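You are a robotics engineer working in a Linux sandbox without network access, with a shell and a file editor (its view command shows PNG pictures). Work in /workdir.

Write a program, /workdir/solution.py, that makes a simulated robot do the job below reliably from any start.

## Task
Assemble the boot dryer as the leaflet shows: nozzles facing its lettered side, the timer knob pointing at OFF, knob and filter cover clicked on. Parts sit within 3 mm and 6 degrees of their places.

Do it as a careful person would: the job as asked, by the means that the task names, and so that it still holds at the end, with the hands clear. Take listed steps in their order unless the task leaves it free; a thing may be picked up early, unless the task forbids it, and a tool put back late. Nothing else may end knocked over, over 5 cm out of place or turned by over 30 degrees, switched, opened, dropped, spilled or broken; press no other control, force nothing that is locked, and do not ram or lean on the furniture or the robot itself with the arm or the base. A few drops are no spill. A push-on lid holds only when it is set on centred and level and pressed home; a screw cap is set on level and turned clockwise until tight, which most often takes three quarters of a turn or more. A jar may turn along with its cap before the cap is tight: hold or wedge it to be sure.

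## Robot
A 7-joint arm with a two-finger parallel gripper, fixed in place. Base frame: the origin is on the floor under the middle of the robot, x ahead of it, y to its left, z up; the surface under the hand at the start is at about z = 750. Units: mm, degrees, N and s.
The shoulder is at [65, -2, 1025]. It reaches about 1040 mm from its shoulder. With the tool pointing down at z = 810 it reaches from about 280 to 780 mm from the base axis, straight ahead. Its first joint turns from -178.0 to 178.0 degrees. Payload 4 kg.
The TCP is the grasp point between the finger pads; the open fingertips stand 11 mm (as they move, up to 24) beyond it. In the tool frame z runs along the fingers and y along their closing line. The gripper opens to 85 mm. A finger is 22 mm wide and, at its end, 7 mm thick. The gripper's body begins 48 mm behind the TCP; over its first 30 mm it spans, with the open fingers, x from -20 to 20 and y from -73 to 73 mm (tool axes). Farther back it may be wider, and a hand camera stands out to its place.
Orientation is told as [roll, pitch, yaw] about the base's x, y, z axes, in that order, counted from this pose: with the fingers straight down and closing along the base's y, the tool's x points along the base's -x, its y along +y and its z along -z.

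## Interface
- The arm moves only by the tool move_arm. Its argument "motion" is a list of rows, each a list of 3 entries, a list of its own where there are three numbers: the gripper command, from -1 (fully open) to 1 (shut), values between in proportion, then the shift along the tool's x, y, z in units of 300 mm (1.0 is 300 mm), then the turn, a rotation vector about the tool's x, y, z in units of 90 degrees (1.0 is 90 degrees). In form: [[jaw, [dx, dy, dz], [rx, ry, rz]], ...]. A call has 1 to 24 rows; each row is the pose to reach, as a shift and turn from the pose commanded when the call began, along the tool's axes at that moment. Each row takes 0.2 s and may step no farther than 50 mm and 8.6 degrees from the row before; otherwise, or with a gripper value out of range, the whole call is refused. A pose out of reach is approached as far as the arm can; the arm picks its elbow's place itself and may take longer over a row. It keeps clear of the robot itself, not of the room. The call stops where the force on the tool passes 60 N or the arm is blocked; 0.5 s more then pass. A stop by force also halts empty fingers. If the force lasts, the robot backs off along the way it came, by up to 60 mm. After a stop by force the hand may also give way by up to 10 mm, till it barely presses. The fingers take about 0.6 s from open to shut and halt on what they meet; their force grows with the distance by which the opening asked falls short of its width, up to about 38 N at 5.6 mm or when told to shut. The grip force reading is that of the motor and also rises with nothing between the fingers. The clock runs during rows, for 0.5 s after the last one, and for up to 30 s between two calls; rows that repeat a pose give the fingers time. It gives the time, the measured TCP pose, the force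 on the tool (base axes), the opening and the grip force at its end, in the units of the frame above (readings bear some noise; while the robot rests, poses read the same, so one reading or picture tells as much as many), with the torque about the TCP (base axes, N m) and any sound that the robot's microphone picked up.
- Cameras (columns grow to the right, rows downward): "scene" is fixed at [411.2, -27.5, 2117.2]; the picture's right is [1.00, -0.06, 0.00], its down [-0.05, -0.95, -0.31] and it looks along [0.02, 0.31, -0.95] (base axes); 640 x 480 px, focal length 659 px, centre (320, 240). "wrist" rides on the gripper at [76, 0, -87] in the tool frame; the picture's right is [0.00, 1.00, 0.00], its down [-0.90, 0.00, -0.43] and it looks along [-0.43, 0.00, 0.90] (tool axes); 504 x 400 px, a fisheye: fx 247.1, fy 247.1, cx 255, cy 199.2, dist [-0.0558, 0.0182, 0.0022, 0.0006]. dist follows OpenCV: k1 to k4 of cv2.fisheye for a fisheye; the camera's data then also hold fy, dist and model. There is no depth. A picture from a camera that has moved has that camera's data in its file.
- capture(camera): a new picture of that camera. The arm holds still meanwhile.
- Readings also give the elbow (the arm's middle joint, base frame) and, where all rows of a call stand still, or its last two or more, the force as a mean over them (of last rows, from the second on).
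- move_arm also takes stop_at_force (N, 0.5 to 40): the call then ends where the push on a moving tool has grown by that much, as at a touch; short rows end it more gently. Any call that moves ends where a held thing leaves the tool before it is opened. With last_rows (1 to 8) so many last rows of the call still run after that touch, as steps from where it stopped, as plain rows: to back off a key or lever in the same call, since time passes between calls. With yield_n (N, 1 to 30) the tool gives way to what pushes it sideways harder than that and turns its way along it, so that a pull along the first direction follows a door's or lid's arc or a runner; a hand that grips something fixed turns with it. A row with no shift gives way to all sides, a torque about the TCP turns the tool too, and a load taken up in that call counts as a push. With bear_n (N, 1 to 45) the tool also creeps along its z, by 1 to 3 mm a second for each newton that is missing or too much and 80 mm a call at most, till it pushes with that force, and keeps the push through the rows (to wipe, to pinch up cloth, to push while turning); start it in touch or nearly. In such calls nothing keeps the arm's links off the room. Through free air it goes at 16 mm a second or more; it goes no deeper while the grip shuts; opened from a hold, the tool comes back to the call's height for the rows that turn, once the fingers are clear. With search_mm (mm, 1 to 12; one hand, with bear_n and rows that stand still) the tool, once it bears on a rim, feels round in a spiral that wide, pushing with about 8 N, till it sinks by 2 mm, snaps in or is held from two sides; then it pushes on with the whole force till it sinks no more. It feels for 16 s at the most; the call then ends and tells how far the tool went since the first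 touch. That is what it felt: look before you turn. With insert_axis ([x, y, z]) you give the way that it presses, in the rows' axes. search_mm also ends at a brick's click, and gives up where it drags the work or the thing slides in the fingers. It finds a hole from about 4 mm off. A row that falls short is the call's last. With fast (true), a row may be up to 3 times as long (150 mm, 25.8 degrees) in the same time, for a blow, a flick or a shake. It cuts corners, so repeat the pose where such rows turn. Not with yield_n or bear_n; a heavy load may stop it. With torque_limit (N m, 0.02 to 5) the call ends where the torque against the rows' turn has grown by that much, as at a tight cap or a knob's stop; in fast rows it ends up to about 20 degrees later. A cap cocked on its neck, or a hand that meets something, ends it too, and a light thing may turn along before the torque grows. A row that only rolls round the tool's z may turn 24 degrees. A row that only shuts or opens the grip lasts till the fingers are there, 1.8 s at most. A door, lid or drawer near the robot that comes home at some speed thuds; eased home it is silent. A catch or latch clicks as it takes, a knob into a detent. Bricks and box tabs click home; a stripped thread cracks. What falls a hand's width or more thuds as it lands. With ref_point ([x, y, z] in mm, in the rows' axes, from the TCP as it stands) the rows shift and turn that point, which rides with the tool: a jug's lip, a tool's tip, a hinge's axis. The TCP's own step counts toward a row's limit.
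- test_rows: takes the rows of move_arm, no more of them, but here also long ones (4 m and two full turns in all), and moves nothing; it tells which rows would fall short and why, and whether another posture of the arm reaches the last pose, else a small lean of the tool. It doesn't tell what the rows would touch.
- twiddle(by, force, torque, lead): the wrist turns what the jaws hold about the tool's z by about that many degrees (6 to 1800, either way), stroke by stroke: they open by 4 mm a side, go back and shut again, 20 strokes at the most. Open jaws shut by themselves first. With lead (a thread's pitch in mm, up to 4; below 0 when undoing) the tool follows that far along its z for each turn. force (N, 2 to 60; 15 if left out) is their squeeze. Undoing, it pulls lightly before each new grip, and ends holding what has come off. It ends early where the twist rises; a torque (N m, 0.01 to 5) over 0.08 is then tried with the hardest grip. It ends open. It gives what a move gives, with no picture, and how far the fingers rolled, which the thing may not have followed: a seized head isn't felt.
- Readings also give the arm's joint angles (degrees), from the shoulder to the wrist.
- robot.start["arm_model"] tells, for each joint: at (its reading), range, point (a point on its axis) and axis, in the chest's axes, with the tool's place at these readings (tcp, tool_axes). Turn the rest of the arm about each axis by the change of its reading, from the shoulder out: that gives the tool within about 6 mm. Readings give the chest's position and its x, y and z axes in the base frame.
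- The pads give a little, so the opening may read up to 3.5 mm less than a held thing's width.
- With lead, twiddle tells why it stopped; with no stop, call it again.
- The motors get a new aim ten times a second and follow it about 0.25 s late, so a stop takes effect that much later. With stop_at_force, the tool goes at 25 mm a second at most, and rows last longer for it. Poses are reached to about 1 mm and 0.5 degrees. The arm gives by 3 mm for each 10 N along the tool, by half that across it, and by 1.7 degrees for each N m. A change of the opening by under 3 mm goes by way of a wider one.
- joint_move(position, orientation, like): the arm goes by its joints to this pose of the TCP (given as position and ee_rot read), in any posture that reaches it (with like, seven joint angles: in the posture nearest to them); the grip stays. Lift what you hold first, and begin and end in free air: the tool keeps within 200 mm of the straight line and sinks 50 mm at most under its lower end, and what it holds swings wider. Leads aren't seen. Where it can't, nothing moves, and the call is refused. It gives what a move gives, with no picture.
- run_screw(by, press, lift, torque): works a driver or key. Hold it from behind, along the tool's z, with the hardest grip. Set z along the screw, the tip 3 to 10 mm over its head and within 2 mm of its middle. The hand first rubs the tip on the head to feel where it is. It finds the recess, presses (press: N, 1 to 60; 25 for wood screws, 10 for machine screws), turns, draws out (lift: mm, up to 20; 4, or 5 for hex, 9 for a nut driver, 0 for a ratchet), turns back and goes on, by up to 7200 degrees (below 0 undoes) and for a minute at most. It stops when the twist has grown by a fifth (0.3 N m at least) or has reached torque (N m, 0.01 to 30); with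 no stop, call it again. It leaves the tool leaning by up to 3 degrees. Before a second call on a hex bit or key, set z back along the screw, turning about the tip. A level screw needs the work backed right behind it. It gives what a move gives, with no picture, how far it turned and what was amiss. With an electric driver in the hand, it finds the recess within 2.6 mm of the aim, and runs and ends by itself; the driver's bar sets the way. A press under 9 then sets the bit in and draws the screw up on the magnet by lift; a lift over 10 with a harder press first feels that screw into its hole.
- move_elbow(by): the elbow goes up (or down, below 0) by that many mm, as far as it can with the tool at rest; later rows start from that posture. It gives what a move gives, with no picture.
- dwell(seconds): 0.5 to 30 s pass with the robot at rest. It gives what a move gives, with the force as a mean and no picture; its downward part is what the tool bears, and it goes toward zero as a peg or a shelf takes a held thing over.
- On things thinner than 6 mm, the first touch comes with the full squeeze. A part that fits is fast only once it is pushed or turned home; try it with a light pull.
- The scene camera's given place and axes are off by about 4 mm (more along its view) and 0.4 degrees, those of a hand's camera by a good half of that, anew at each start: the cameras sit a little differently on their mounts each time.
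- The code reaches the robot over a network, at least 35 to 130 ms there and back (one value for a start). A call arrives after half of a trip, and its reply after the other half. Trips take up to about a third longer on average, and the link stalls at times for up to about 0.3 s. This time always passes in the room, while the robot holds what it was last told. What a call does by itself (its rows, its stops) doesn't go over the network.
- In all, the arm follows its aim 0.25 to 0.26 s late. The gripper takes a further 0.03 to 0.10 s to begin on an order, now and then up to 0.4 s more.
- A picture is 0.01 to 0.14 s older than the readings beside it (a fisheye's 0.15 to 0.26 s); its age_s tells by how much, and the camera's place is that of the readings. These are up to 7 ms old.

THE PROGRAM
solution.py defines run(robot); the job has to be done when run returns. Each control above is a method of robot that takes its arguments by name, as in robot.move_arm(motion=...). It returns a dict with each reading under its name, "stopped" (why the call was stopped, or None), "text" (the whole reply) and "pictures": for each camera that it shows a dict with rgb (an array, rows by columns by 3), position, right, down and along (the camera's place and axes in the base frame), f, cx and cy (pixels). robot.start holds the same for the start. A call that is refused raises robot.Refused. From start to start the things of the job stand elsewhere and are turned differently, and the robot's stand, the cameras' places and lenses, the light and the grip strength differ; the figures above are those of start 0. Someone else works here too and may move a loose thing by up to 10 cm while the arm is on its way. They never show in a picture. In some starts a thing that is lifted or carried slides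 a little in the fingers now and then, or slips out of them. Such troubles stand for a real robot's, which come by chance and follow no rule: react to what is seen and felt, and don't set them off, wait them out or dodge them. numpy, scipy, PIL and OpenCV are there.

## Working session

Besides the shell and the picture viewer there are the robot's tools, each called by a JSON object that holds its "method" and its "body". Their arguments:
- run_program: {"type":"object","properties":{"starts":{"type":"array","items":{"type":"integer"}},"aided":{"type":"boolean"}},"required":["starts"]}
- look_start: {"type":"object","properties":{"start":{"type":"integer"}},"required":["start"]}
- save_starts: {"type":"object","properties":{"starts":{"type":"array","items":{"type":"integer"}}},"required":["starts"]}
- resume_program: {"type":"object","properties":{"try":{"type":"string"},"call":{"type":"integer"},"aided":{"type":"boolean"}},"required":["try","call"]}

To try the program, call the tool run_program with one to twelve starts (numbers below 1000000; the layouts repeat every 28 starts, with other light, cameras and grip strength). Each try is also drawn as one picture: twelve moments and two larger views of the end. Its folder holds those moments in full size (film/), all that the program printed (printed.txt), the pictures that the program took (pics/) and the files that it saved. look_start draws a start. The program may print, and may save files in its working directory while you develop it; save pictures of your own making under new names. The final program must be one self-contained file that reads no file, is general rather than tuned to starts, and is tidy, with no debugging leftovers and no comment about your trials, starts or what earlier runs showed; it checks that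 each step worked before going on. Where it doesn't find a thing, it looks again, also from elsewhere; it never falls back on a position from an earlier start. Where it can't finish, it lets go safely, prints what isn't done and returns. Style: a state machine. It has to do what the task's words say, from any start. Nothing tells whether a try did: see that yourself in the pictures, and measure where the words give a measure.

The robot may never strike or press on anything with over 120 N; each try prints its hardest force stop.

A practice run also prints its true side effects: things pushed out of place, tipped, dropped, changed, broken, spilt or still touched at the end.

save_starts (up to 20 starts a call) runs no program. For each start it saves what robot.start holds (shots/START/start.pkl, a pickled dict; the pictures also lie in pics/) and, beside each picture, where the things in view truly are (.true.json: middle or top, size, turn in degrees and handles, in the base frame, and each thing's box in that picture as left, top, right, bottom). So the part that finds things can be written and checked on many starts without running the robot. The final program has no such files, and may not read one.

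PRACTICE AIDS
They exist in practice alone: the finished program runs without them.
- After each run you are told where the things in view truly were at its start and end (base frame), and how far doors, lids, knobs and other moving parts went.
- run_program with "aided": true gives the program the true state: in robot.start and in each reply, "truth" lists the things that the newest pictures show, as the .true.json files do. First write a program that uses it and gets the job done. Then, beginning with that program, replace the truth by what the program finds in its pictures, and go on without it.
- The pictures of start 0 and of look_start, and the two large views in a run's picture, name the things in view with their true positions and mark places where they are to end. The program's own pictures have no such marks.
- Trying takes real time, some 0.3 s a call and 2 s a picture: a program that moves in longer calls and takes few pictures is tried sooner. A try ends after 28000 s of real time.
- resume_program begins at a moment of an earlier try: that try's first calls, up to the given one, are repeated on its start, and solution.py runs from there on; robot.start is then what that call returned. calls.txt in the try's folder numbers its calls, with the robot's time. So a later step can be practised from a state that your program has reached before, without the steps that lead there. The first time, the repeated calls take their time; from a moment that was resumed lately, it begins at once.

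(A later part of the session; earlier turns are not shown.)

```bash
cd /workdir && cat src/30_kit.py src/40_vision.py
```

```text
# ----------------------------------------------------------------------------
# The kit. Every part has its origin under its axis; nozzle mouths, the knob's
# pointer and the base's lettered side all face -y.
# ----------------------------------------------------------------------------

GREY, TEAL, ORANGE = (115, 115, 115), (45, 100, 100), (215, 85, 30)
BLACK, BLUE, RED = (40, 40, 40), (45, 75, 150), (150, 45, 45)
COLLAR, PAPER = (70, 70, 70), (235, 235, 235)
DECK_HEIGHT = 52.0
DECK_HALF = np.array([115.0, 75.0])
SOCKETS = [(-80, -43), (80, -43), (-80, 43), (80, 43)]
WELL, SHAFT = (0, 36), (0, -40)
UPRIGHT, ON_SIDE, INVERTED = np.eye(3), turn([90, 0, 0]), turn([180, 0, 0])


def spigot(colour):
    shade = tuple(value // 2 for value in colour)
    return lathe([(12.8, 17, HOLE), (12.8, 0, colour), (13.5, 0, colour), (14.8, 2, colour), (14.8, 16, shade),
                  (19, 16, colour)])


def tube_shape(height, colour):
    top = [(19, height - 0.4, colour), (15.3, height - 0.4, HOLE), (15.3, 17, HOLE), (12.8, 17, HOLE)]
    return Shape(spigot(colour) + lathe(top))


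def puck_shape(radius, height, colour):
    return Shape(lathe([(0, 0, colour), (radius, 0, colour), (radius, height - 0.8, colour),
                        (radius - 0.8, height, colour), (0, height, colour)]))


def nozzle_shape():
    sections = [(0, 36.4, 0, 19, 19), (2.2, 50, 22, 19.5, 17.6), (12, 64.2, 48, 20.7, 14.4),
                (27.2, 73.9, 56, 20.8, 9.8), (35.6, 76.9, 70, 19.2, 8.2)]
    mouth = [(35.6, 76.9, 70, 17.2, 6.2), (35.6, 76.9, 70, 0, 0)]
    return Shape(lathe([(0, 17, HOLE)]) + spigot(ORANGE) + [(oval(*s), ORANGE) for s in sections]
                 + [(oval(*s), HOLE) for s in mouth])


def base_shape():
    def collar(outer, inner, top, at):
        return lathe([(0, DECK_HEIGHT, COLLAR), (outer, DECK_HEIGHT, COLLAR), (outer, top, COLLAR),
                      (inner, top, HOLE), (inner, DECK_HEIGHT, HOLE), (0, DECK_HEIGHT, HOLE)], at)

    shaft = lathe([(0, DECK_HEIGHT, None), (3, DECK_HEIGHT, None), (3, 66, None), (0, 66, None)], SHAFT, 6)
    return Shape(block((*-DECK_HALF, 0), (*DECK_HALF, DECK_HEIGHT - 0.2)), shaft,
                 collar(25, 21, 73, WELL), *(collar(21, 15.8, 69, at) for at in SOCKETS))


def leaflet_shape():
    def level(half, y, z, depth):
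        return np.array([[-half, y, z], [half, y, z], [half, y + depth, z], [-half, y + depth, z]], float), PAPER

    sheet = [level(0, -96, 0, 0), level(210, -96, 0, 2), level(210, 52, 265, 2), level(0, 52, 265, 0)]
    return Shape(sheet, block((-130, 15, 0), (130, 96, 150)))


@dataclass(frozen=True)
class Hold:
    """A point of a part that the pads can take between them."""
    height: float
    overshoot: float            # how far the fingertips go past it
    ahead: float = 0.0
    tilt: float = 0.0           # of the part's cross-section there
    round: bool = True          # if not, the pads must be on the part's left and right


@dataclass(frozen=True, eq=False)
class Kind:
    name: str
    shape: Shape
    colour: tuple = None
    width: float = 0.0          # between the pads
    holds: tuple = ()           # the best first
    makeshifts: tuple = ()      # shallow holds, to get it out of a tight place
    rests: tuple = (UPRIGHT, ON_SIDE, INVERTED)     # its ways to lie on a level surface
    directed: bool = False      # its turn about the vertical matters
    clicks: bool = False


# The directions in a fallen nozzle that may point up: on a side, on its back, or on its mouth.
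NOZZLE_RESTS = [(1, -0.1, 0), (-1, -0.1, 0), (0.5, -0.85, -0.2), (-0.5, -0.85, -0.2), (0, -0.97, -0.25),
                (0.4, -0.7, -0.6), (-0.4, -0.7, -0.6), (0, -0.74, -0.67), (0, 0.94, 0.33)]


def shallow(*heights):
    return tuple(Hold(height, 4) for height in heights)


FILTER = Kind("odour filter", puck_shape(20, 34, BLACK), BLACK, 40, (Hold(26, 9), Hold(26, 4), Hold(17, 5)),
              shallow(29, 17, 5), (UPRIGHT, ON_SIDE))
COVER = Kind("filter cover", puck_shape(28.5, 24, BLUE), BLUE, 57, (Hold(14, 9), Hold(17, 7), Hold(7, 7)),
             shallow(20, 12, 4), clicks=True)
KNOB = Kind("timer knob", puck_shape(15.7, 18, RED), RED, 32, (Hold(11, 7), Hold(15, 6), Hold(3, 6)),
            shallow(14, 9, 4), directed=True, clicks=True)
TUBE = Kind("air tube", tube_shape(96, GREY), GREY, 38, (Hold(76, 15), Hold(62, 9), Hold(32, 9)),
            shallow(88, 72, 56, 40, 24))
EXTENSION = Kind("extension tube", tube_shape(66, TEAL), TEAL, 38, (Hold(47, 15), Hold(44, 8), Hold(28, 8)),
                 shallow(58, 41, 24))
NOZZLE = Kind("nozzle", nozzle_shape(), ORANGE, 40,
              (Hold(48, 16, 2, round=False), Hold(60, 14, 10, round=False), Hold(29, 6), Hold(50, 8, 2.2, 22)),
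              (*shallow(24, 36), Hold(50, 4, 2.2, 22), Hold(64, 5, 12, round=False), Hold(72, 6, 24, round=False)),
              (UPRIGHT, *map(tipped, NOZZLE_RESTS)), directed=True)
BASE = Kind("base", base_shape())
LEAFLET = Kind("leaflet", leaflet_shape())
TUBE_BORE = Shape(lathe([(19, 95.6, GREY), (15.3, 95.6, HOLE), (15.3, 17, HOLE)]))
WELL_RIM = Shape(lathe([(25, 73, COLLAR), (21, 73, HOLE), (21, DECK_HEIGHT, HOLE)], WELL))


@dataclass(frozen=True, eq=False)
class Seat:
    kind: Kind
    at: tuple
    height: float   # of the seated part's underside
    depth: float    # how far it slides in after it meets the rim
    hover: float    # how far above its place it can be moved sideways

    @property
    def frame(self):
        return pose((*self.at, self.height))


# The leaflet's steps in their order; seats within one step may be filled in any order.
STEPS = [
    [Seat(FILTER, WELL, 52, 22, 28)],
    [Seat(COVER, WELL, 66, 8, 26)],
    [Seat(KNOB, SHAFT, 53, 13, 19)],
    [Seat(TUBE, at, 54, 16, 22) for at in SOCKETS],
    [Seat(EXTENSION, at, 134, 16, 22) for at in SOCKETS[2:]],
    [Seat(NOZZLE, at, 134, 16, 22) for at in SOCKETS[:2]],
    [Seat(NOZZLE, at, 184, 16, 22) for at in SOCKETS[2:]],
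]
SEATS = [seat for step in STEPS for seat in step]
PART_KINDS = (FILTER, COVER, KNOB, TUBE, EXTENSION, NOZZLE)


@dataclass(eq=False)
class Thing:
    kind: Kind
    frame: np.ndarray
    propped: bool = False       # it does not lie freely on the table
    parked: bool = False        # the hand has laid it in a free place

    @property
    def centre(self):
        return apply(self.frame, self.kind.shape.centre)

    @property
    def upright(self):
        return tilt_of(self.frame) < 10

    @property
    def ready(self):
        """Whether it may go straight to its seat; parts that are pressed on are first stood upright."""
        return self.upright or not self.kind.clicks

    @property
    def reversed(self):
        """The pose of a round part turned end over end about the middle of its barrel."""
        corners = self.kind.shape.corners
        barrel = corners[corners[:, 0] > corners[:, 0].max() - 1, 2]
        return self.frame @ pose((0, 0, barrel.min() + barrel.max()), INVERTED)

    @property
    def body(self):
        return self.kind.shape, self.frame


@lru_cache(maxsize=4)
def dryer_shape(seats):
    """The base with the parts of these seats on it."""
    return Shape(*BASE.shape.lofts, *(loft for seat in seats for loft in seat.kind.shape.moved_lofts(seat.frame)))


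def resting_pose(kind, rotation, place, floor):
    """The part so turned, with its middle over place and its lowest point on the floor."""
    origin = np.r_[place[:2], 0] - rotation @ kind.shape.centre
    origin[2] = floor - (kind.shape.corners @ rotation[2]).min()
    return pose(origin, rotation)


# ----------------------------------------------------------------------------
# The hand, as boxes in the tool frame.
# ----------------------------------------------------------------------------

FULL_OPENING = 85.0
CAMERA_IN_TOOL = pose((75.7, 0, -86.6), turn([0, -25.47, 0]) @ yawed(90))


def tip_length(opening):
    """How far the fingertips stand beyond the TCP; they swing on 57 mm links."""
    return np.sqrt(57.15 ** 2 - (opening / 2 - 5) ** 2) - 32.1


def finger_boxes(opening):
    y, tip = opening / 2, tip_length(opening)
    right = [((-11, y, tip - 7), (11, y + 7.5, tip)),
             ((-11, y, tip - 39), (11, y + 13.5, tip - 6)),
             ((-16, y - 2, tip - 52), (16, y + 31, tip - 38)),
             ((-19, max(y - 14, 0), -50), (19, min(y + 44, 75), tip - 50))]
    left = [((x0, -y1, z0), (x1, -y0, z1)) for (x0, y0, z0), (x1, y1, z1) in right]
    return right + left + [((-20, -75, -100), (20, 75, -48)), ((-32, -42, -102), (32, 42, -78))]


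HOUSING_BOXES = [((60, -14, -114), (98, 14, -80)), ((35, -10, -125), (70, 10, -98)),
                 ((35, -46, -168), (78, 46, -133)), ((-55, -18, -119), (-30, 18, -80)),
                 ((-39, -39, -135), (39, 39, -98)), ((-45, -45, -360), (45, 45, -135))]


@lru_cache(maxsize=32)
def hand_shape(opening):
    """What of the hand can hide things from the camera."""
    def level(z, inner, outer):
        return np.array([[-19, inner, z], [19, inner, z], [19, outer, z], [-19, outer, z]], float), None

    y, tip, boxes = opening / 2, tip_length(opening), finger_boxes(opening)
    link = [level(-52, 11, 11), level(-52, 11, 75), level(tip - 38, y + 1, y + 33), level(tip - 38, y + 1, y + 1)]
    other_link = [(points * (-1, -1, 1), None) for points, _ in link]
    return Shape(link, other_link, block((-15, -75, -100), (15, 75, -48)), *(block(*boxes[k]) for k in (0, 1, 4, 5)))


# ----------------------------------------------------------------------------
# Vision: the outline of a shape is matched to the edges in pictures.
# A "body" is a pair of a shape and its pose.
# ----------------------------------------------------------------------------

FISHEYE_HALF_ANGLE = np.radians(58)


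def sample(image, pixels):
    flat = pixels.reshape(-1, 2).astype(np.float32)
    grid = np.resize(flat, (len(flat) // 1024 + 1, 1024, 2)) if len(flat) else np.zeros((1, 1, 2), np.float32)
    values = cv2.remap(image, grid, None, cv2.INTER_LINEAR, borderMode=cv2.BORDER_REPLICATE)
    return values.reshape(-1, *image.shape[2:])[:len(flat)].reshape(pixels.shape[:-1] + image.shape[2:])


def ramp(values, zero, one):
    return np.clip((values - zero) / (one - zero), 0, 1)


def chroma(rgb):
    rgb = np.asarray(rgb, np.float32)
    level = rgb.mean(-1, keepdims=True)
    return (rgb - level) / (level + 12)


def likeness(rgb, colour):
    """From 0 to 1, how well each pixel could be a lit or shaded patch of that colour."""
    seen, wanted = chroma(rgb), chroma(colour)
    strength, full = np.linalg.norm(seen, axis=-1), np.linalg.norm(wanted)
    if full > 0.1:
        return ramp(unit(seen) @ unit(wanted), 0.85, 0.94) * ramp(strength / full, 0.2, 0.4)
    level = rgb.mean(-1)
    return ramp(strength, 0.3, 0.2) * ramp(level, colour[0] + 70, colour[0] + 40) * ramp(level / colour[0], 0, 0.2)


class View:
    """A picture. lens holds the camera's correction: shift, turn, and focal length in per cent."""

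    def __init__(self, picture, lens, opening=None):
        rgb = np.asarray(picture["rgb"], np.float32)
        height, width = rgb.shape[:2]
        typical = np.percentile(rgb[:height * 3 // 5, width // 5:-width // 5].reshape(-1, 3), 60, axis=0)
        cast = np.clip(typical / typical.mean(), 0.87, 1.15)
        self.rgb = rgb * np.float32(150 / np.clip(typical.mean(), 100, 220) / cast)
        axes = Rotation.from_matrix(np.c_[picture["right"], picture["down"], picture["along"]]).as_matrix()
        self.given = pose(picture["position"], axes)
        self.focal = np.array([picture["f"], picture.get("fy", picture["f"])])
        self.middle = np.array([picture["cx"], picture["cy"]])
        self.size = np.array([width, height])
        self.dist = picture["dist"] if picture.get("model") == "fisheye" else None
        self.lens = lens
        self.tool = self.given @ inverse(CAMERA_IN_TOOL)
        self.blockers = [] if opening is None else [(hand_shape(round(np.clip(opening, 0, 85))), self.tool)]
        self.light_backdrop = True
        self._blurred, self._like = {}, {}

    def of_held_part(self):
        """The same picture in the tool frame, where anything may lie behind an outline."""
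        view = copy.copy(self)
        view.given, view.tool, view.light_backdrop = CAMERA_IN_TOOL, np.eye(4), False
        view.blockers = [(shape, view.tool) for shape, _ in self.blockers]
        return view

    def frame(self, lens=None):
        lens = self.lens if lens is None else lens
        return self.given @ pose(lens[:3], turn(lens[3:6]))

    @property
    def eye(self):
        return self.frame()[:3, 3]

    def project(self, points, lens=None):
        lens = self.lens if lens is None else lens
        local = apply(inverse(self.frame(lens)), points)
        if self.dist is None:
            scale = 1 / np.maximum(local[..., 2], 1.0)
        else:
            off_axis = np.hypot(local[..., 0], local[..., 1]) + 1e-9
            angle = np.arctan2(off_axis, local[..., 2])
            scale = angle * np.polyval([*self.dist[::-1], 1], angle ** 2) / off_axis
        return self.middle + self.focal * (1 + lens[6] / 100) * local[..., :2] * scale[..., None]

    def mm_per_pixel(self, point):
        return np.linalg.norm(point - self.eye) / self.focal[0]

    def in_picture(self, pixels):
        inside = np.all((pixels > 3) & (pixels < self.size - 4), -1)
        if self.dist is not None:
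            inside &= np.linalg.norm(pixels - self.middle, axis=-1) < self.focal[0] * FISHEYE_HALF_ANGLE
        return inside

    def sees(self, points, bodies=()):
        seen = self.in_picture(self.project(points))
        for shape, frame in (*self.blockers, *bodies):
            back = inverse(frame)
            seen[seen] = ~shape.hides(apply(back, self.eye), apply(back, points[seen]))
        return seen

    def blurred(self, sigma):
        """The picture and its gradients along columns and rows, blurred by about sigma pixels."""
        sigma = 0.7 * 1.4 ** max(0, round(np.log(sigma / 0.7) / np.log(1.4)))
        if sigma not in self._blurred:
            image = cv2.GaussianBlur(self.rgb, (0, 0), sigma)
            slopes = [cv2.Sobel(image, -1, dx, 1 - dx, scale=(sigma + 0.6) / 8) for dx in (1, 0)]
            self._blurred = dict([*self._blurred.items()][-2:] + [(sigma, (image, *slopes))])
        return self._blurred[sigma]

    @cached_property
    def light(self):
        """The picture in proportion to the light, where the lens's blur does not displace edges."""
        return cv2.GaussianBlur(self.rgb ** 2, (0, 0), 0.7)

    def like(self, colour):
        if colour not in self._like:
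            self._like[colour] = likeness(self.blurred(0.7)[0], colour).astype(np.float32)
        return self._like[colour]

    def rectified(self, frame, half, cell):
        """The picture on the xy plane of frame (rows along y), and the points of that grid."""
        ticks = np.arange(-half, half + cell / 2, cell)
        points = apply(frame, np.dstack([*np.meshgrid(ticks, ticks), np.zeros((len(ticks),) * 2)]))
        return sample(self.blurred(0.7)[0], self.project(points)), points


class Outline:
    """The visible edge points of a body in one view."""

    def __init__(self, view, body, others, spacing):
        shape, frame = body
        back = inverse(frame)
        eye = apply(back, view.eye)
        points, tangents, inward, colours, step, outer = shape.outline(eye, spacing)
        exposed = ~shape.hides(eye, points)
        placed = apply(frame, points)
        pixels = view.project(placed)
        along = unit(view.project(apply(frame, points + tangents / 10)) - pixels)
        normals = np.c_[along[:, 1], -along[:, 0]]
        normals *= np.sign(np.sum(normals * (view.project(apply(frame, points + inward / 10)) - pixels), 1))[:, None]
        keep = exposed & view.sees(placed, others)
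        grey = step.mean(1, keepdims=True)
        self.view, self.share = view, keep.sum() / max(exposed.sum(), 1)
        self.points, self.pixels, self.normals, self.outer = points[keep], pixels[keep], normals[keep], outer[keep]
        self.tint = unit(step - 0.7 * grey)[keep]
        self.either_way = (outer & (np.abs(step).max(1) < (60 if view.light_backdrop else 255)))[keep]
        self.fills = [(colour, self.outer & np.all(colours[keep] == colour, 1))
                      for colour in set(map(tuple, colours[keep & outer])) - {HOLE}]

    def __len__(self):
        return len(self.points)

    def filled(self, pixels, inward):
        """From 0 to 1, whether the body's colour begins at these pixels (rows of one per point)."""
        fill = np.ones(pixels.shape[:-1])
        for colour, which in self.fills:
            like, step = self.view.like(colour), self.normals[which] * inward
            fill[:, which] = sample(like, pixels[:, which] + step)
            if np.ptp(colour) and not self.view.light_backdrop:
                fill[:, which] *= 1 - 0.7 * sample(like, pixels[:, which] - 2 * step)
        return fill

    def contrast(self, slopes):
        """The strength of colour slopes (rows of one per point) as edges of the expected kind."""
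        return np.where(self.either_way, np.linalg.norm(slopes, axis=-1), np.sum(slopes * self.tint, -1))

    def agreement(self, frames, blur):
        """For each pose and point, from 0 to 1, how well the picture shows the expected edge."""
        pixels = self.view.project(apply(frames, self.points))
        gx, gy = (sample(image, pixels) for image in self.view.blurred(blur)[1:])
        nx, ny = self.normals.T[..., None]
        across, along = np.maximum(self.contrast(gx * nx + gy * ny), 0), self.contrast(gx * ny - gy * nx)
        fill = self.filled(pixels, 1.3 + blur)
        return across ** 2 / (across ** 2 + along ** 2 + 30) * fill * self.view.in_picture(pixels)

    def edges(self, reach):
        """The offset along each normal to the fitting edge, NaN where there is none."""
        ticks = np.arange(-reach - 0.5, reach + 0.51, 0.25)
        profile = sample(self.view.light, self.pixels[:, None] + self.normals[:, None] * ticks[:, None])
        profile = profile / (2 * np.sqrt(profile.mean((1, 2), keepdims=True)) + 10)
        slope = self.contrast(np.swapaxes(profile[:, 4:] - profile[:, :-4], 0, 1)).T
        ticks, before, here, after = ticks[3:-3], slope[:, :-2], slope[:, 1:-1], slope[:, 2:]
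        peaks = (here >= before) & (here > after) & (here > 4) & (self.outer[:, None] | (np.abs(ticks) <= 2))
        peaks &= self.filled(self.pixels + self.normals * ticks[:, None, None], 1.5).T > 0.25
        merit = np.where(peaks, np.sqrt(np.abs(here)) * np.exp(-1.4 * (ticks / reach) ** 2), 0)
        best = np.arange(len(merit)), merit.argmax(1)
        bend = np.minimum(before[best] - 2 * here[best] + after[best], -1e-6)
        offsets = ticks[best[1]] + 0.125 * (before[best] - after[best]) / bend
        return np.where(merit[best] > 0, offsets, np.nan)


def outlines(views, body, others=(), pixels_apart=2.0):
    """The body's outlines in the views that show a fair part of it."""
    shape, frame = body
    found = []
    for view in views:
        spacing = max(pixels_apart * view.mm_per_pixel(apply(frame, shape.centre)), shape.radius / 40)
        outline = Outline(view, body, others, spacing)
        if len(outline) >= 10 and outline.share > 0.15:
            found.append(outline)
    return found


def best_of(views, body, frames, step, others=()):
    """Of poses near the body's own and about step mm apart, the best match and its score."""
    scores, weight = np.zeros(len(frames)), 1e-9
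    for outline in outlines(views, body, others, 3.0):
        blur = 0.5 * step / outline.view.mm_per_pixel(apply(body[1], body[0].centre))
        scores += in_batches(lambda some: outline.agreement(some, blur).mean(1), frames) * outline.share
        weight += outline.share
    best = scores.argmax()
    return frames[best], scores[best] / weight


def slid_about(frame, about, xs, ys, zs):
    """The pose shifted over a grid along the axes of about."""
    offsets = np.array(list(itertools.product(xs, ys, zs))) @ about[:3, :3].T
    frames = np.tile(frame, (len(offsets), 1, 1))
    frames[:, :3, 3] += offsets
    return frames


def span(half, step):
    return np.arange(-(half // step), half // step + 1) * step


def fit(views, body, about, slack, others=(), reaches=(3.0, 2.0, 1.5), lens_slack=None):
    """Refine a pose. slack is how far it may shift and turn along the axes of about.
    With lens_slack the correction of the views' camera is refined along with it."""
    shape, start = body
    lens = views[0].lens
    slack = np.r_[slack, np.zeros(7) if lens_slack is None else lens_slack]
    free = np.flatnonzero(slack)
    guess = np.r_[np.zeros(6), lens]
    for reach in reaches:
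        matches = []
        for outline in outlines(views, (shape, nudged(start, guess, about)), others):
            offsets = outline.edges(reach)
            hit = ~np.isnan(offsets)
            targets = outline.pixels[hit] + outline.normals[hit] * offsets[hit, None]
            matches.append((outline.view, outline.points[hit], outline.normals[hit], targets))
        count = sum(len(match[1]) for match in matches)
        if count < 10:
            break

        def misses(values):
            frame, trial = nudged(start, values, about), None if lens_slack is None else values[6:]
            return np.concatenate([np.sum(normals * (view.project(apply(frame, points), trial) - targets), 1)
                                   for view, points, normals, targets in matches])

        for _ in range(3):
            miss = misses(guess)
            slopes = np.array([misses(guess + 0.01 * np.eye(13)[k]) - miss for k in free]).T / 0.01
            weights = min(1, 40 * len(matches) / count) / 0.3 ** 2 / (1 + (4 * miss / reach) ** 2)
            normal = slopes.T @ (slopes * weights[:, None]) + np.diag(slack[free] ** -2.0)
            guess[free] -= np.linalg.solve(normal, slopes.T @ (miss * weights) + guess[free] / slack[free] ** 2)
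        if lens_slack is not None:
            lens[:] = guess[6:]
    return nudged(start, guess, about)


def quality(views, body, others=()):
    """From 0 to 1, how much of the outline the views confirm; and how many whole views that makes."""
    score, weight = 0.0, 1e-9
    for outline in outlines(views, body, others):
        sharp = np.abs(np.nan_to_num(outline.edges(2.0), nan=9)) < 1.0
        score += outline.share * np.mean(sharp * outline.agreement(body[1][None], 0.7)[0])
        weight += outline.share
    return score / weight, weight
```

```bash
cd /workdir && cat src/45_find.py src/47_fallen.py
```

```text
# ----------------------------------------------------------------------------
# Finding things on the table.
# ----------------------------------------------------------------------------

CELL = 4.0
LEVEL = np.eye(4)


def darkness(rgb, cells):
    """How much darker each spot of a rectified picture is than its surroundings."""
    level = rgb.max(-1)
    around = cv2.morphologyEx(level, cv2.MORPH_CLOSE, cv2.getStructuringElement(cv2.MORPH_ELLIPSE, (cells, cells)))
    return 1 - level / (around + 1)


def peaks(score, points, least, apart, most):
    """The points at the highest local maxima of a score map."""
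    top = (score >= cv2.dilate(score, np.ones((3, 3)))) & (score > least)
    found = []
    for point in points[top][np.argsort(-score[top])]:
        if all(flat_distance(point, other) > apart for other in found):
            found.append(point)
            if len(found) == most:
                break
    return found


def top_face(view, kind, frame):
    """The picture of a round part's top, the places of its pixels on the part, and which of them show it."""
    radius, _, height = kind.shape.corners.max(0)
    patch, points = view.rectified(frame @ pose((0, 0, height)), radius, radius / 60)
    flat = apply(inverse(frame), points)[..., :2]
    seen = view.sees(points.reshape(-1, 3)).reshape(flat.shape[:2])
    return patch, flat, seen & (np.linalg.norm(flat, axis=-1) < 0.88 * radius)


def right_way_round(view, part):
    """The part's pose, reversed if it is the knob or the cover and the end in view calls for it."""
    if part.kind not in (KNOB, COVER):
        return part.frame
    facing = unit(view.eye - part.centre) @ part.frame[:3, 2]
    top_in_view, bottom_in_view = (part.frame, part.reversed) if facing > 0 else (part.reversed, part.frame)
    patch, flat, face = top_face(view, part.kind, top_in_view)
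    if abs(facing) < 0.6 or face.mean() < 0.4:
        return part.frame
    if part.kind is KNOB:
        bore = np.linalg.norm(flat, axis=-1) < 2.5
        is_top = np.median(patch[bore][:, 0]) > 0.65 * np.median(patch[face][:, 0])
    else:
        is_top = np.mean(darkness(patch, 11)[face] > 0.12) > 0.12
    return top_in_view if is_top else bottom_in_view


def pointer_heading(view, frame):
    """The direction of the white line on the knob's top in the knob's frame, or None."""
    patch, flat, face = top_face(view, KNOB, frame)
    if face.mean() < 0.3:
        return None
    white = np.where(face, patch[..., 1:].mean(-1) - np.median(patch[face][:, 1:]), 0)
    count, labels = cv2.connectedComponents((white > max(0.45 * white.max(), 15)).astype(np.uint8))
    line = labels == max(range(1, count), key=lambda label: white[labels == label].sum(), default=-1)
    if line.sum() < 20:
        return None
    middle = np.average(flat[line], 0, white[line])
    spreads, axes = np.linalg.eigh(np.cov(flat[line].T, aweights=white[line]))
    along = axes[:, 1] * np.sign(axes[:, 1] @ middle)
    if not (2 < spreads[1] ** 0.5 < 5.5 and spreads[1] > 3 * spreads[0] and along @ unit(middle) > 0.93):
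        return None
    return heading(along)


class TableMap:
    """A square of the table as some views show it, at the height of a level plane."""

    def __init__(self, views, middle, half, height, others=()):
        self.patches, self.seen = [], []
        for view in views:
            patch, self.points = view.rectified(pose((*middle[:2], height)), half, CELL)
            coarse = self.points[::3, ::3]
            seen = view.sees(coarse.reshape(-1, 3), others).reshape(coarse.shape[:2]).astype(np.float32)
            self.patches.append(patch)
            self.seen.append(cv2.resize(seen, patch.shape[:2]) > 0.9)
        self.times_seen = np.sum(self.seen, 0)

    def mean(self, measure, blur):
        total = sum(measure(patch) * seen for patch, seen in zip(self.patches, self.seen))
        return cv2.GaussianBlur(np.float32(total / (self.times_seen + 0.3)), (0, 0), blur / CELL)

    def bare(self):
        """Where some view shows nothing but the smooth, grey table top."""
        found = False
        for patch, seen in zip(self.patches, self.seen):
            level = patch.mean(-1)
            rough = cv2.morphologyEx(level, cv2.MORPH_GRADIENT, np.ones((3, 3))) > 0.16 * level
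            found = found | seen & ~rough & (level > 100) & (np.linalg.norm(chroma(patch), axis=-1) < 0.1)
        return found


def scan(views, shape, starts, half, step, others=()):
    """The best match among the start poses, each slid over the table by up to half."""
    ticks = span(half, step)
    return max((best_of(views, (shape, start), slid_about(start, LEVEL, ticks, ticks, [0]), step, others)
                for start in starts), key=lambda match: match[1])


def turned_about(frame, point, angles):
    return [nudged(frame, [0, 0, 0, 0, 0, angle], pose(point)) for angle in angles]


def find_base(views, floor):
    """The pose of the empty base, found by its five dark collars; or None."""
    collars = np.array([(*np.subtract(at, WELL), 0) for at in SOCKETS])
    angles = np.arange(0, 360, 3)
    guesses = []
    for view in views:
        table = TableMap([view], view.eye, 640, floor + 64)
        dark = table.mean(lambda patch: darkness(patch, 19), 8)
        for well in peaks(dark, table.points, 0.3, 30, 40):
            places = np.array([well + collars @ yawed(angle).T for angle in angles])
            scores = sample(dark, (places - table.points[0, 0])[..., :2] / CELL).min(1)
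            rotation = yawed(angles[scores.argmax()])
            guesses.append((scores.max(), pose(np.r_[well[:2], floor] - rotation @ (*WELL, 0), rotation)))
    for _, frame in sorted(guesses, key=lambda guess: -guess[0])[:4]:
        frame = scan(views, BASE.shape, turned_about(frame, frame[:3, 3], span(4, 2)), 9, 3)[0]
        frame = fit(views, (BASE.shape, frame), frame, [5, 5, 3, 0, 0, 3])
        score, weight = quality(views, (BASE.shape, frame))
        if score > 0.45 and weight > 0.6:
            return frame
    return None


def find_leaflet(views, base):
    """The pose of the leaflet, which stands near the base and roughly faces it; or None."""
    matches = []
    for angle in range(0, 360, 5):
        facing = pose(base[:3, 3], yawed(angle))
        start = facing @ pose((0, 270, 0))
        frames = slid_about(start, facing, span(180, 15), span(120, 10), [0])
        matches.append(best_of(views, (LEAFLET.shape, start), frames, 12))
    best, best_score = None, 0.3
    for frame, _ in sorted(matches, key=lambda match: -match[1])[:8]:
        frame = scan(views, LEAFLET.shape, turned_about(frame, frame[:3, 3], span(3, 1.5)), 12, 4)[0]
        frame = fit(views, (LEAFLET.shape, frame), frame, [5, 5, 0, 0, 0, 2])
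        score = quality(views, (LEAFLET.shape, frame))[0]
        if score > best_score:
            best, best_score = frame, score
    return best


def refit(views, thing, others, slack=4.0):
    """The part's pose refined on the table, and how well the views confirm it."""
    if thing.kind is FILTER and thing.propped and thing.upright:    # black in a dark well, it has no outline
        return thing.frame, 0.0, 0.0
    spin = 8 if thing.kind is NOZZLE or tilt_of(thing.frame) % 180 > 1 else 0
    freedom = [slack, slack, 1, 2, 2, spin] if thing.propped else [slack, slack, 0, 0, 0, spin]
    frame = fit(views, thing.body, pose(thing.centre), freedom, others)
    score, seen = quality(views, (thing.kind.shape, frame), others)
    if thing.kind is TUBE and thing.upright:    # its sides may be as grey as the table, but its bore is dark
        bore_score, bore_seen = quality(views, (TUBE_BORE, frame), others)
        score = max(score, np.average([score, bore_score], weights=[seen, bore_seen]))
    return frame, score, seen


def rated(views, part, others):
    """A score for a supposed part, and the part with its pose refined. Plain resting poses are preferred."""
    frame, score, weight = refit(views, part, others)
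    return score * weight / (weight + 0.2) - 0.04 * part.propped, Thing(part.kind, frame, part.propped)


def stuck_poses(seated, depth):
    """Poses of a part that has stuck on its way into its seat. The less it is in, the more it can lean."""
    for rise in (depth / 4, depth / 2, 3 * depth / 4):
        most = min(70 / (depth - rise), 14)
        for lean in (np.zeros(3), *(yawed(angle)[:, 0] * most for angle in range(0, 360, 45))):
            yield nudged(shifted(seated, rise * UP), np.r_[0, 0, 0, lean], shifted(seated, (depth + rise) / 2 * UP))


def find_upright(views, kind, middle, half, floor, others):
    """Parts of a kind that stand in a square of the table, as (score, thing)."""
    def measure(patch):
        return likeness(patch, kind.colour) * (1 if np.ptp(kind.colour) else 2.5 * darkness(patch, 19))

    top, found = kind.shape.corners[:, 2].max(), []
    shares = (0.2, 0.6, 0.97) if top > 60 else (0.5,)
    tables = [TableMap(views, middle, half, floor + share * top, others) for share in shares]
    coloured = np.prod([table.mean(measure, 6) for table in tables], 0) ** (1 / len(tables))
    for place in peaks(coloured, tables[0].points, 0.25, 30, 12):
        near = sorted(views, key=lambda view: np.linalg.norm(view.eye - place))[:5]
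        starts = [resting_pose(kind, yawed(angle), place, floor) for angle in range(0, 360, 15 if kind is NOZZLE else 360)]
        frame, rough = scan(near, kind.shape, starts, 18, 3, others)
        if rough > 0.2:
            found.append(rated(near, Thing(kind, frame), others))
    return found


def find_dryer(views, dryer, others):
    """The pose of a dryer that has been moved some way from where it was; or None."""
    shape, before = dryer
    starts = [start for place in slid_about(before, LEVEL, span(120, 60), span(120, 60), [0])
              for start in turned_about(place, place[:3, 3], span(48, 6))]
    frame = scan(views, shape, starts, 30, 6, others)[0]
    frame = scan(views, shape, turned_about(frame, frame[:3, 3], span(4, 2)), 9, 3, others)[0]
    frame = fit(views, (shape, frame), frame, [5, 5, 0.3, 0, 0, 3], others)
    return frame if quality(views, (shape, frame), others)[0] > 0.45 else None


class GripGauge:
    """Tells how a part sits in the fingers, by comparison with a picture taken just after the grasp."""

    def __init__(self, view, part, grip):
        self.kind, self.pads = part.kind, pose((0, 0, tip_length(part.kind.width) - 12))
        view = view.of_held_part()
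        self.first_grip, self.bias = grip, np.eye(4)
        self.first_score, apparent = self.match(view, grip)
        if self.first_score > 0.45:
            self.bias = inverse(apparent) @ grip
        elif part.kind is NOZZLE or not part.upright:
            score, found = self.search(view, grip)
            if score > 0.45:
                self.first_grip, self.first_score = found, score
        self.first_score = max(self.first_score, 0.45)

    def match(self, view, start):
        slack = [3, 0.7, 3, 1.5, 1.5, 1.5] if self.kind is NOZZLE else [3, 0.4, 3, 0.7, 1.5, 0]
        frame = fit([view], (self.kind.shape, start), self.pads, slack)
        return quality([view], (self.kind.shape, frame))[0], frame

    def search(self, view, grip):
        """The best match if the part may have slid and swung between the pads, and a nozzle also rocked."""
        shape, ticks = self.kind.shape, span(6, 1.2)
        changes = [[x, 0, z, 0, angle, 0] for x, z, angle in itertools.product((-6, 6), (-6, 6, 18), span(24, 3))]
        if self.kind is NOZZLE:
            changes += [[0, 0, 0, *angles] for angles in itertools.product(span(12, 4), (-6, 0, 6), span(12, 4))]
        starts = (nudged(grip, change, self.pads) for change in changes)
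        rough = sorted((best_of([view], (shape, start), slid_about(start, self.pads, ticks, [0], ticks), 1.2)
                        for start in starts), key=lambda match: -match[1])
        doubt = 0.002 if shape.radius > 35 else 0.006      # per degree; a squat part's outline hardly shows a tilt
        matches = [self.match(view, frame) for frame in (grip, *(frame for frame, _ in rough[:12]))]
        return max(((score - doubt * np.linalg.norm(turn_vector(frame @ inverse(grip))), frame)
                    for score, frame in matches), key=lambda match: match[0])

    def score(self, view, grip):
        return quality([view.of_held_part()], (self.kind.shape, grip @ inverse(self.bias)))[0]

    def confirms(self, view, grip):
        return self.score(view, grip) > 0.7 * self.first_score

    def measure(self, view, grip):
        """The part's pose in the tool frame if it has clearly moved from grip, else None."""
        score, found = self.search(view.of_held_part(), grip @ inverse(self.bias))
        return found @ self.bias if score > 1.3 * self.score(view, grip) else None


# ----------------------------------------------------------------------------
# Finding fallen parts, which may lie in any way on the table or on other things.
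# ----------------------------------------------------------------------------

UNSURE = 0.35       # the evidence from a pixel that tells nothing
HALO_WEIGHT = 0.5   # of a part's colour outside its outline, against that inside


def cube(middle, half, cell):
    ticks = span(half, cell)
    return middle + np.stack(np.meshgrid(ticks, ticks, ticks, indexing="ij"), -1)


def centred(kind, centre, rotation):
    return pose(centre - rotation @ kind.shape.centre, rotation)


@lru_cache(maxsize=None)
def attitudes(spins):
    """Rotations about 15 degrees apart, with so many turns about the part's own axis."""
    angles = [(azimuth, tilt, spin) for tilt in range(0, 181, 15)
              for azimuth in np.linspace(0, 360, max(round(24 * np.sin(np.radians(tilt))), 1), endpoint=False)
              for spin in np.linspace(0, 360, spins, endpoint=False)]
    return Rotation.from_euler("ZXZ", angles, degrees=True).as_matrix()


def colour_evidence(view, colour, others):
    """For each pixel, from 0 to 1, whether it shows that colour and no known thing accounts for it."""
    like = view.like(colour) * (1 if np.ptp(colour) else ramp(darkness(view.blurred(0.7)[0], 71), 0.3, 0.55))
    like = cv2.dilate(np.float32(like), np.ones((3, 3)))
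    alike = [(loft, frame) for shape, frame in others for loft in shape.lofts
             if any(band and likeness(np.float32(band), colour) > 0.5 for _, band in loft)]
    covered = np.zeros(like.shape, np.uint8)
    for loft, frame in alike + [(loft, frame) for shape, frame in view.blockers for loft in shape.lofts]:
        pixels = view.project(apply(frame, np.vstack([points for points, _ in loft])))
        cv2.fillConvexPoly(covered, cv2.convexHull(pixels.round().astype(np.int32)), 1)
    return np.where(cv2.dilate(covered, np.ones((5, 5))), np.minimum(like, UNSURE), like)


def halos(shape, rotations, sight):
    """For each rotation, points just outside the outline that the shape has along a line of sight."""
    ways = ring(1.0, 0.0, sides=12) @ tipped(sight)
    corners = (shape.corners[::4] - shape.centre) @ np.swapaxes(rotations, 1, 2)
    return np.take_along_axis(corners, (corners @ ways.T).argmax(1)[..., None], 1) + 6 * ways


def poses_by_colour(views, kind, middle, half, floor, others):
    """For each of the likeliest places, the poses in which the part best fills a patch of its colour."""
    def coloured(points):
        pixels = [view.project(points) for view in views]
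        return np.float32([np.where(view.in_picture(at), sample(image, at), UNSURE)
                           for view, image, at in zip(views, evidence, pixels)])

    def means(volume, points):
        """For each shift and each set of points around the middle of the volume, its mean there."""
        strides = np.array(volume.strides) // volume.itemsize
        cells = np.int32((points / cell).round() @ strides) + volume.size // 2
        return np.array([volume.ravel()[cells + int(shift @ strides / cell)].mean(1) for shift in shifts])

    evidence = [colour_evidence(view, kind.colour, others) for view in views]
    shape, cell = kind.shape, 3.0
    heights = floor + np.arange(0.4 * shape.radius, 270, 6)
    space = np.stack(np.meshgrid(middle[0] + span(half, 6), middle[1] + span(half, 6), heights), -1)
    blobs = gaussian_filter(coloured(space).mean(0), shape.radius / 20, mode="nearest")
    rotations = attitudes(24 if kind is NOZZLE else 1)
    points = (shape.cloud[::len(shape.cloud) // 50] - shape.centre) @ np.swapaxes(rotations, 1, 2)
    shifts = cube(0, 12, 2 * cell if kind is NOZZLE else cell).reshape(-1, 3)
    for _ in range(4):
        place = space.reshape(-1, 3)[blobs.argmax()]
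        if blobs.max() < 0.8 * UNSURE:
            return
        blobs[np.linalg.norm(space - place, axis=-1) < 1.3 * shape.radius] = 0
        nearby = cube(place, shape.radius + 24, cell)
        volumes = coloured(nearby)
        scores = means(volumes.mean(0) * (nearby[..., 2] > floor - 4), points)
        for view, volume in zip(views, volumes):
            scores -= HALO_WEIGHT * means(volume, halos(shape, rotations, view.eye - place)) / len(views)
        yield [centred(kind, place + shifts[scores[:, k].argmax()], rotations[k])
               for k in np.argsort(-scores.max(0))[:40]]


def tube_likeness(view, centres, axes):
    """Roughly, how well the picture shows the sides and rims of air tubes with these centres and axes."""
    side = unit(np.cross(axes, view.eye - centres))
    middle = view.project(centres)
    basis = np.stack([view.project(centres + way) - middle for way in (axes, side, np.cross(side, axes))], 1)
    sides = [(along, across, 0) for along in (-24, -2, 20, 42) for across in (-19, 19)]
    rims = [(along, radius * across, radius * towards) for along, radius in ((-48, 14), (-32, 19), (48, 19))
            for across, towards in ((-0.5, 0.87), (0.5, 0.87))]
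    pixels = middle[:, None] + np.float32(sides + rims) @ np.float32(basis)
    gx, gy = (sample(image.mean(-1), pixels) for image in view.blurred(1.4)[1:])
    nx, ny = unit(basis[:, 1]).T[..., None]
    across, along = (gx * nx + gy * ny) ** 2, (gx * ny - gy * nx) ** 2
    agreement = np.hstack([across[:, :len(sides)], along[:, len(sides):]]) / (across + along + 8)
    inside = sample(view.like(GREY), middle[:, None] + np.float32([[-20], [10], [35]]) * basis[:, None, 0])
    return np.where(view.in_picture(middle), agreement.mean(1) * inside.mean(1), UNSURE / 2)


def poses_at_rest(views, middle, half, relief):
    """For each of the likeliest places, poses of an air tube that rests on what is there. Its grey is the table's."""
    shape, ticks, found = TUBE.shape, span(half, 4), []
    places = np.dstack(np.meshgrid(middle[0] + ticks, middle[1] + ticks)).reshape(-1, 2)
    for azimuth in range(0, 360, 10):
        rotations = np.array([yawed(azimuth) @ turn([tilt, 0, 0]) for tilt in range(0, 181, 10)])
        heights = np.array([relief.resting_heights((shape.cloud - shape.centre) @ rotation.T, middle, ticks).ravel()
                            for rotation in rotations])
        around = np.pad(heights, ((1, 1), (0, 0)), constant_values=-np.inf if azimuth else np.inf)
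        tilts, where = np.nonzero((heights <= around[:-2]) & (heights <= around[2:]))
        centres = np.c_[places[where], heights[tilts, where]]
        scores = np.mean([tube_likeness(view, centres, rotations[tilts, :, 2]) for view in views], 0)
        found += [(scores[k], centres[k], rotations[tilts[k]]) for k in np.argsort(-scores)[:300]]
    found.sort(key=lambda match: -match[0])
    for _ in range(10 if half > 100 else 4):
        near = [np.linalg.norm(centre - found[0][1]) < 24 for _, centre, _ in found]
        yield [centred(TUBE, *match[1:]) for match in itertools.islice(itertools.compress(found, near), 8)]
        found = [match for match, taken in zip(found, near) if not taken]


def laid_flat(part, levels):
    """The part in those of its resting poses on level surfaces that are close to its pose."""
    kind, rotation = part.kind, part.frame[:3, :3]
    if kind is not NOZZLE:
        rotation = rotation @ yawed(heading(rotation[2]) - 90)
    rest = max(kind.rests, key=lambda rest: rest[2] @ rotation[2])
    frames = (resting_pose(kind, tipped(rotation @ rest[2]) @ rotation, part.centre, level) for level in levels)
    before = apply(centred(kind, part.centre, rotation), kind.shape.corners)
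    return [Thing(kind, frame) for frame in frames
            if np.linalg.norm(apply(frame, kind.shape.corners) - before, axis=1).max() < 10]


def fitted_freely(views, kind, start, others):
    pivot = pose(apply(start, kind.shape.centre))
    return Thing(kind, fit(views, (kind.shape, start), pivot, [4, 4, 4, 8, 8, 8], others, (4, 3, 2, 1.5)), True)


def polished(views, match, others):
    """A match, as (score, thing), bettered if possible from starts a little way round it."""
    for _ in range(3):
        part, ticks = match[1], span(6, 1.5)
        axes = np.eye(3) if part.propped else [UP]
        starts = [nudged(part.frame, [0, 0, 0, *angle * axis], pose(part.centre)) for axis in axes for angle in span(12, 3)]
        grid = (ticks[::2],) * 3 if part.propped else (ticks, ticks, [0])
        rough = sorted((best_of(views, (part.kind.shape, start), slid_about(start, LEVEL, *grid), 1.5, others)
                        for start in starts), key=lambda rough: -rough[1])
        parts = [fitted_freely(views, part.kind, frame, others) if part.propped else replace(part, frame=frame)
                 for frame, _ in rough[:3]]
        best = max((rated(views, part, others) for part in parts), key=lambda match: match[0])
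        if best[0] < match[0] + 0.01:
            break
        match = best
    return match


def find_fallen(views, kind, middle, half, relief, others):
    """Parts of a kind in any pose around a place, as (score, thing)."""
    shape, found, ticks = kind.shape, [], span(4, 2)
    groups = (poses_at_rest(views, middle, half, relief) if kind is TUBE else
              poses_by_colour(views, kind, middle, half, relief.floor, others))
    for starts in groups:
        rough = [best_of(views, (shape, start), slid_about(start, LEVEL, ticks, ticks, ticks), 3) for start in starts]
        rough.sort(key=lambda match: -match[1])
        parts = [fitted_freely(views, kind, frame, others) for frame, _ in rough[:3]]
        if kind in (TUBE, EXTENSION):
            parts += [fitted_freely(views, kind, part.reversed, others) for part in parts[:2]]
        if kind is FILTER:      # its ends are alike
            parts = [Thing(kind, part.reversed, True) if tilt_of(part.frame) > 90 else part for part in parts]
        parts += [flat for part in parts for flat in laid_flat(part, (relief.floor, relief.floor + DECK_HEIGHT))]
        matches = [rated(views, part, others) for part in parts if relief.supports(part)]
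        for propped in (False, True):
            best = max((match for match in matches if match[1].propped == propped), key=lambda match: match[0], default=None)
            if best and best[0] > 0.2:
                matches.append(polished(views, best, others))
        found += [match for match in matches if relief.supports(match[1])]
    return found
```

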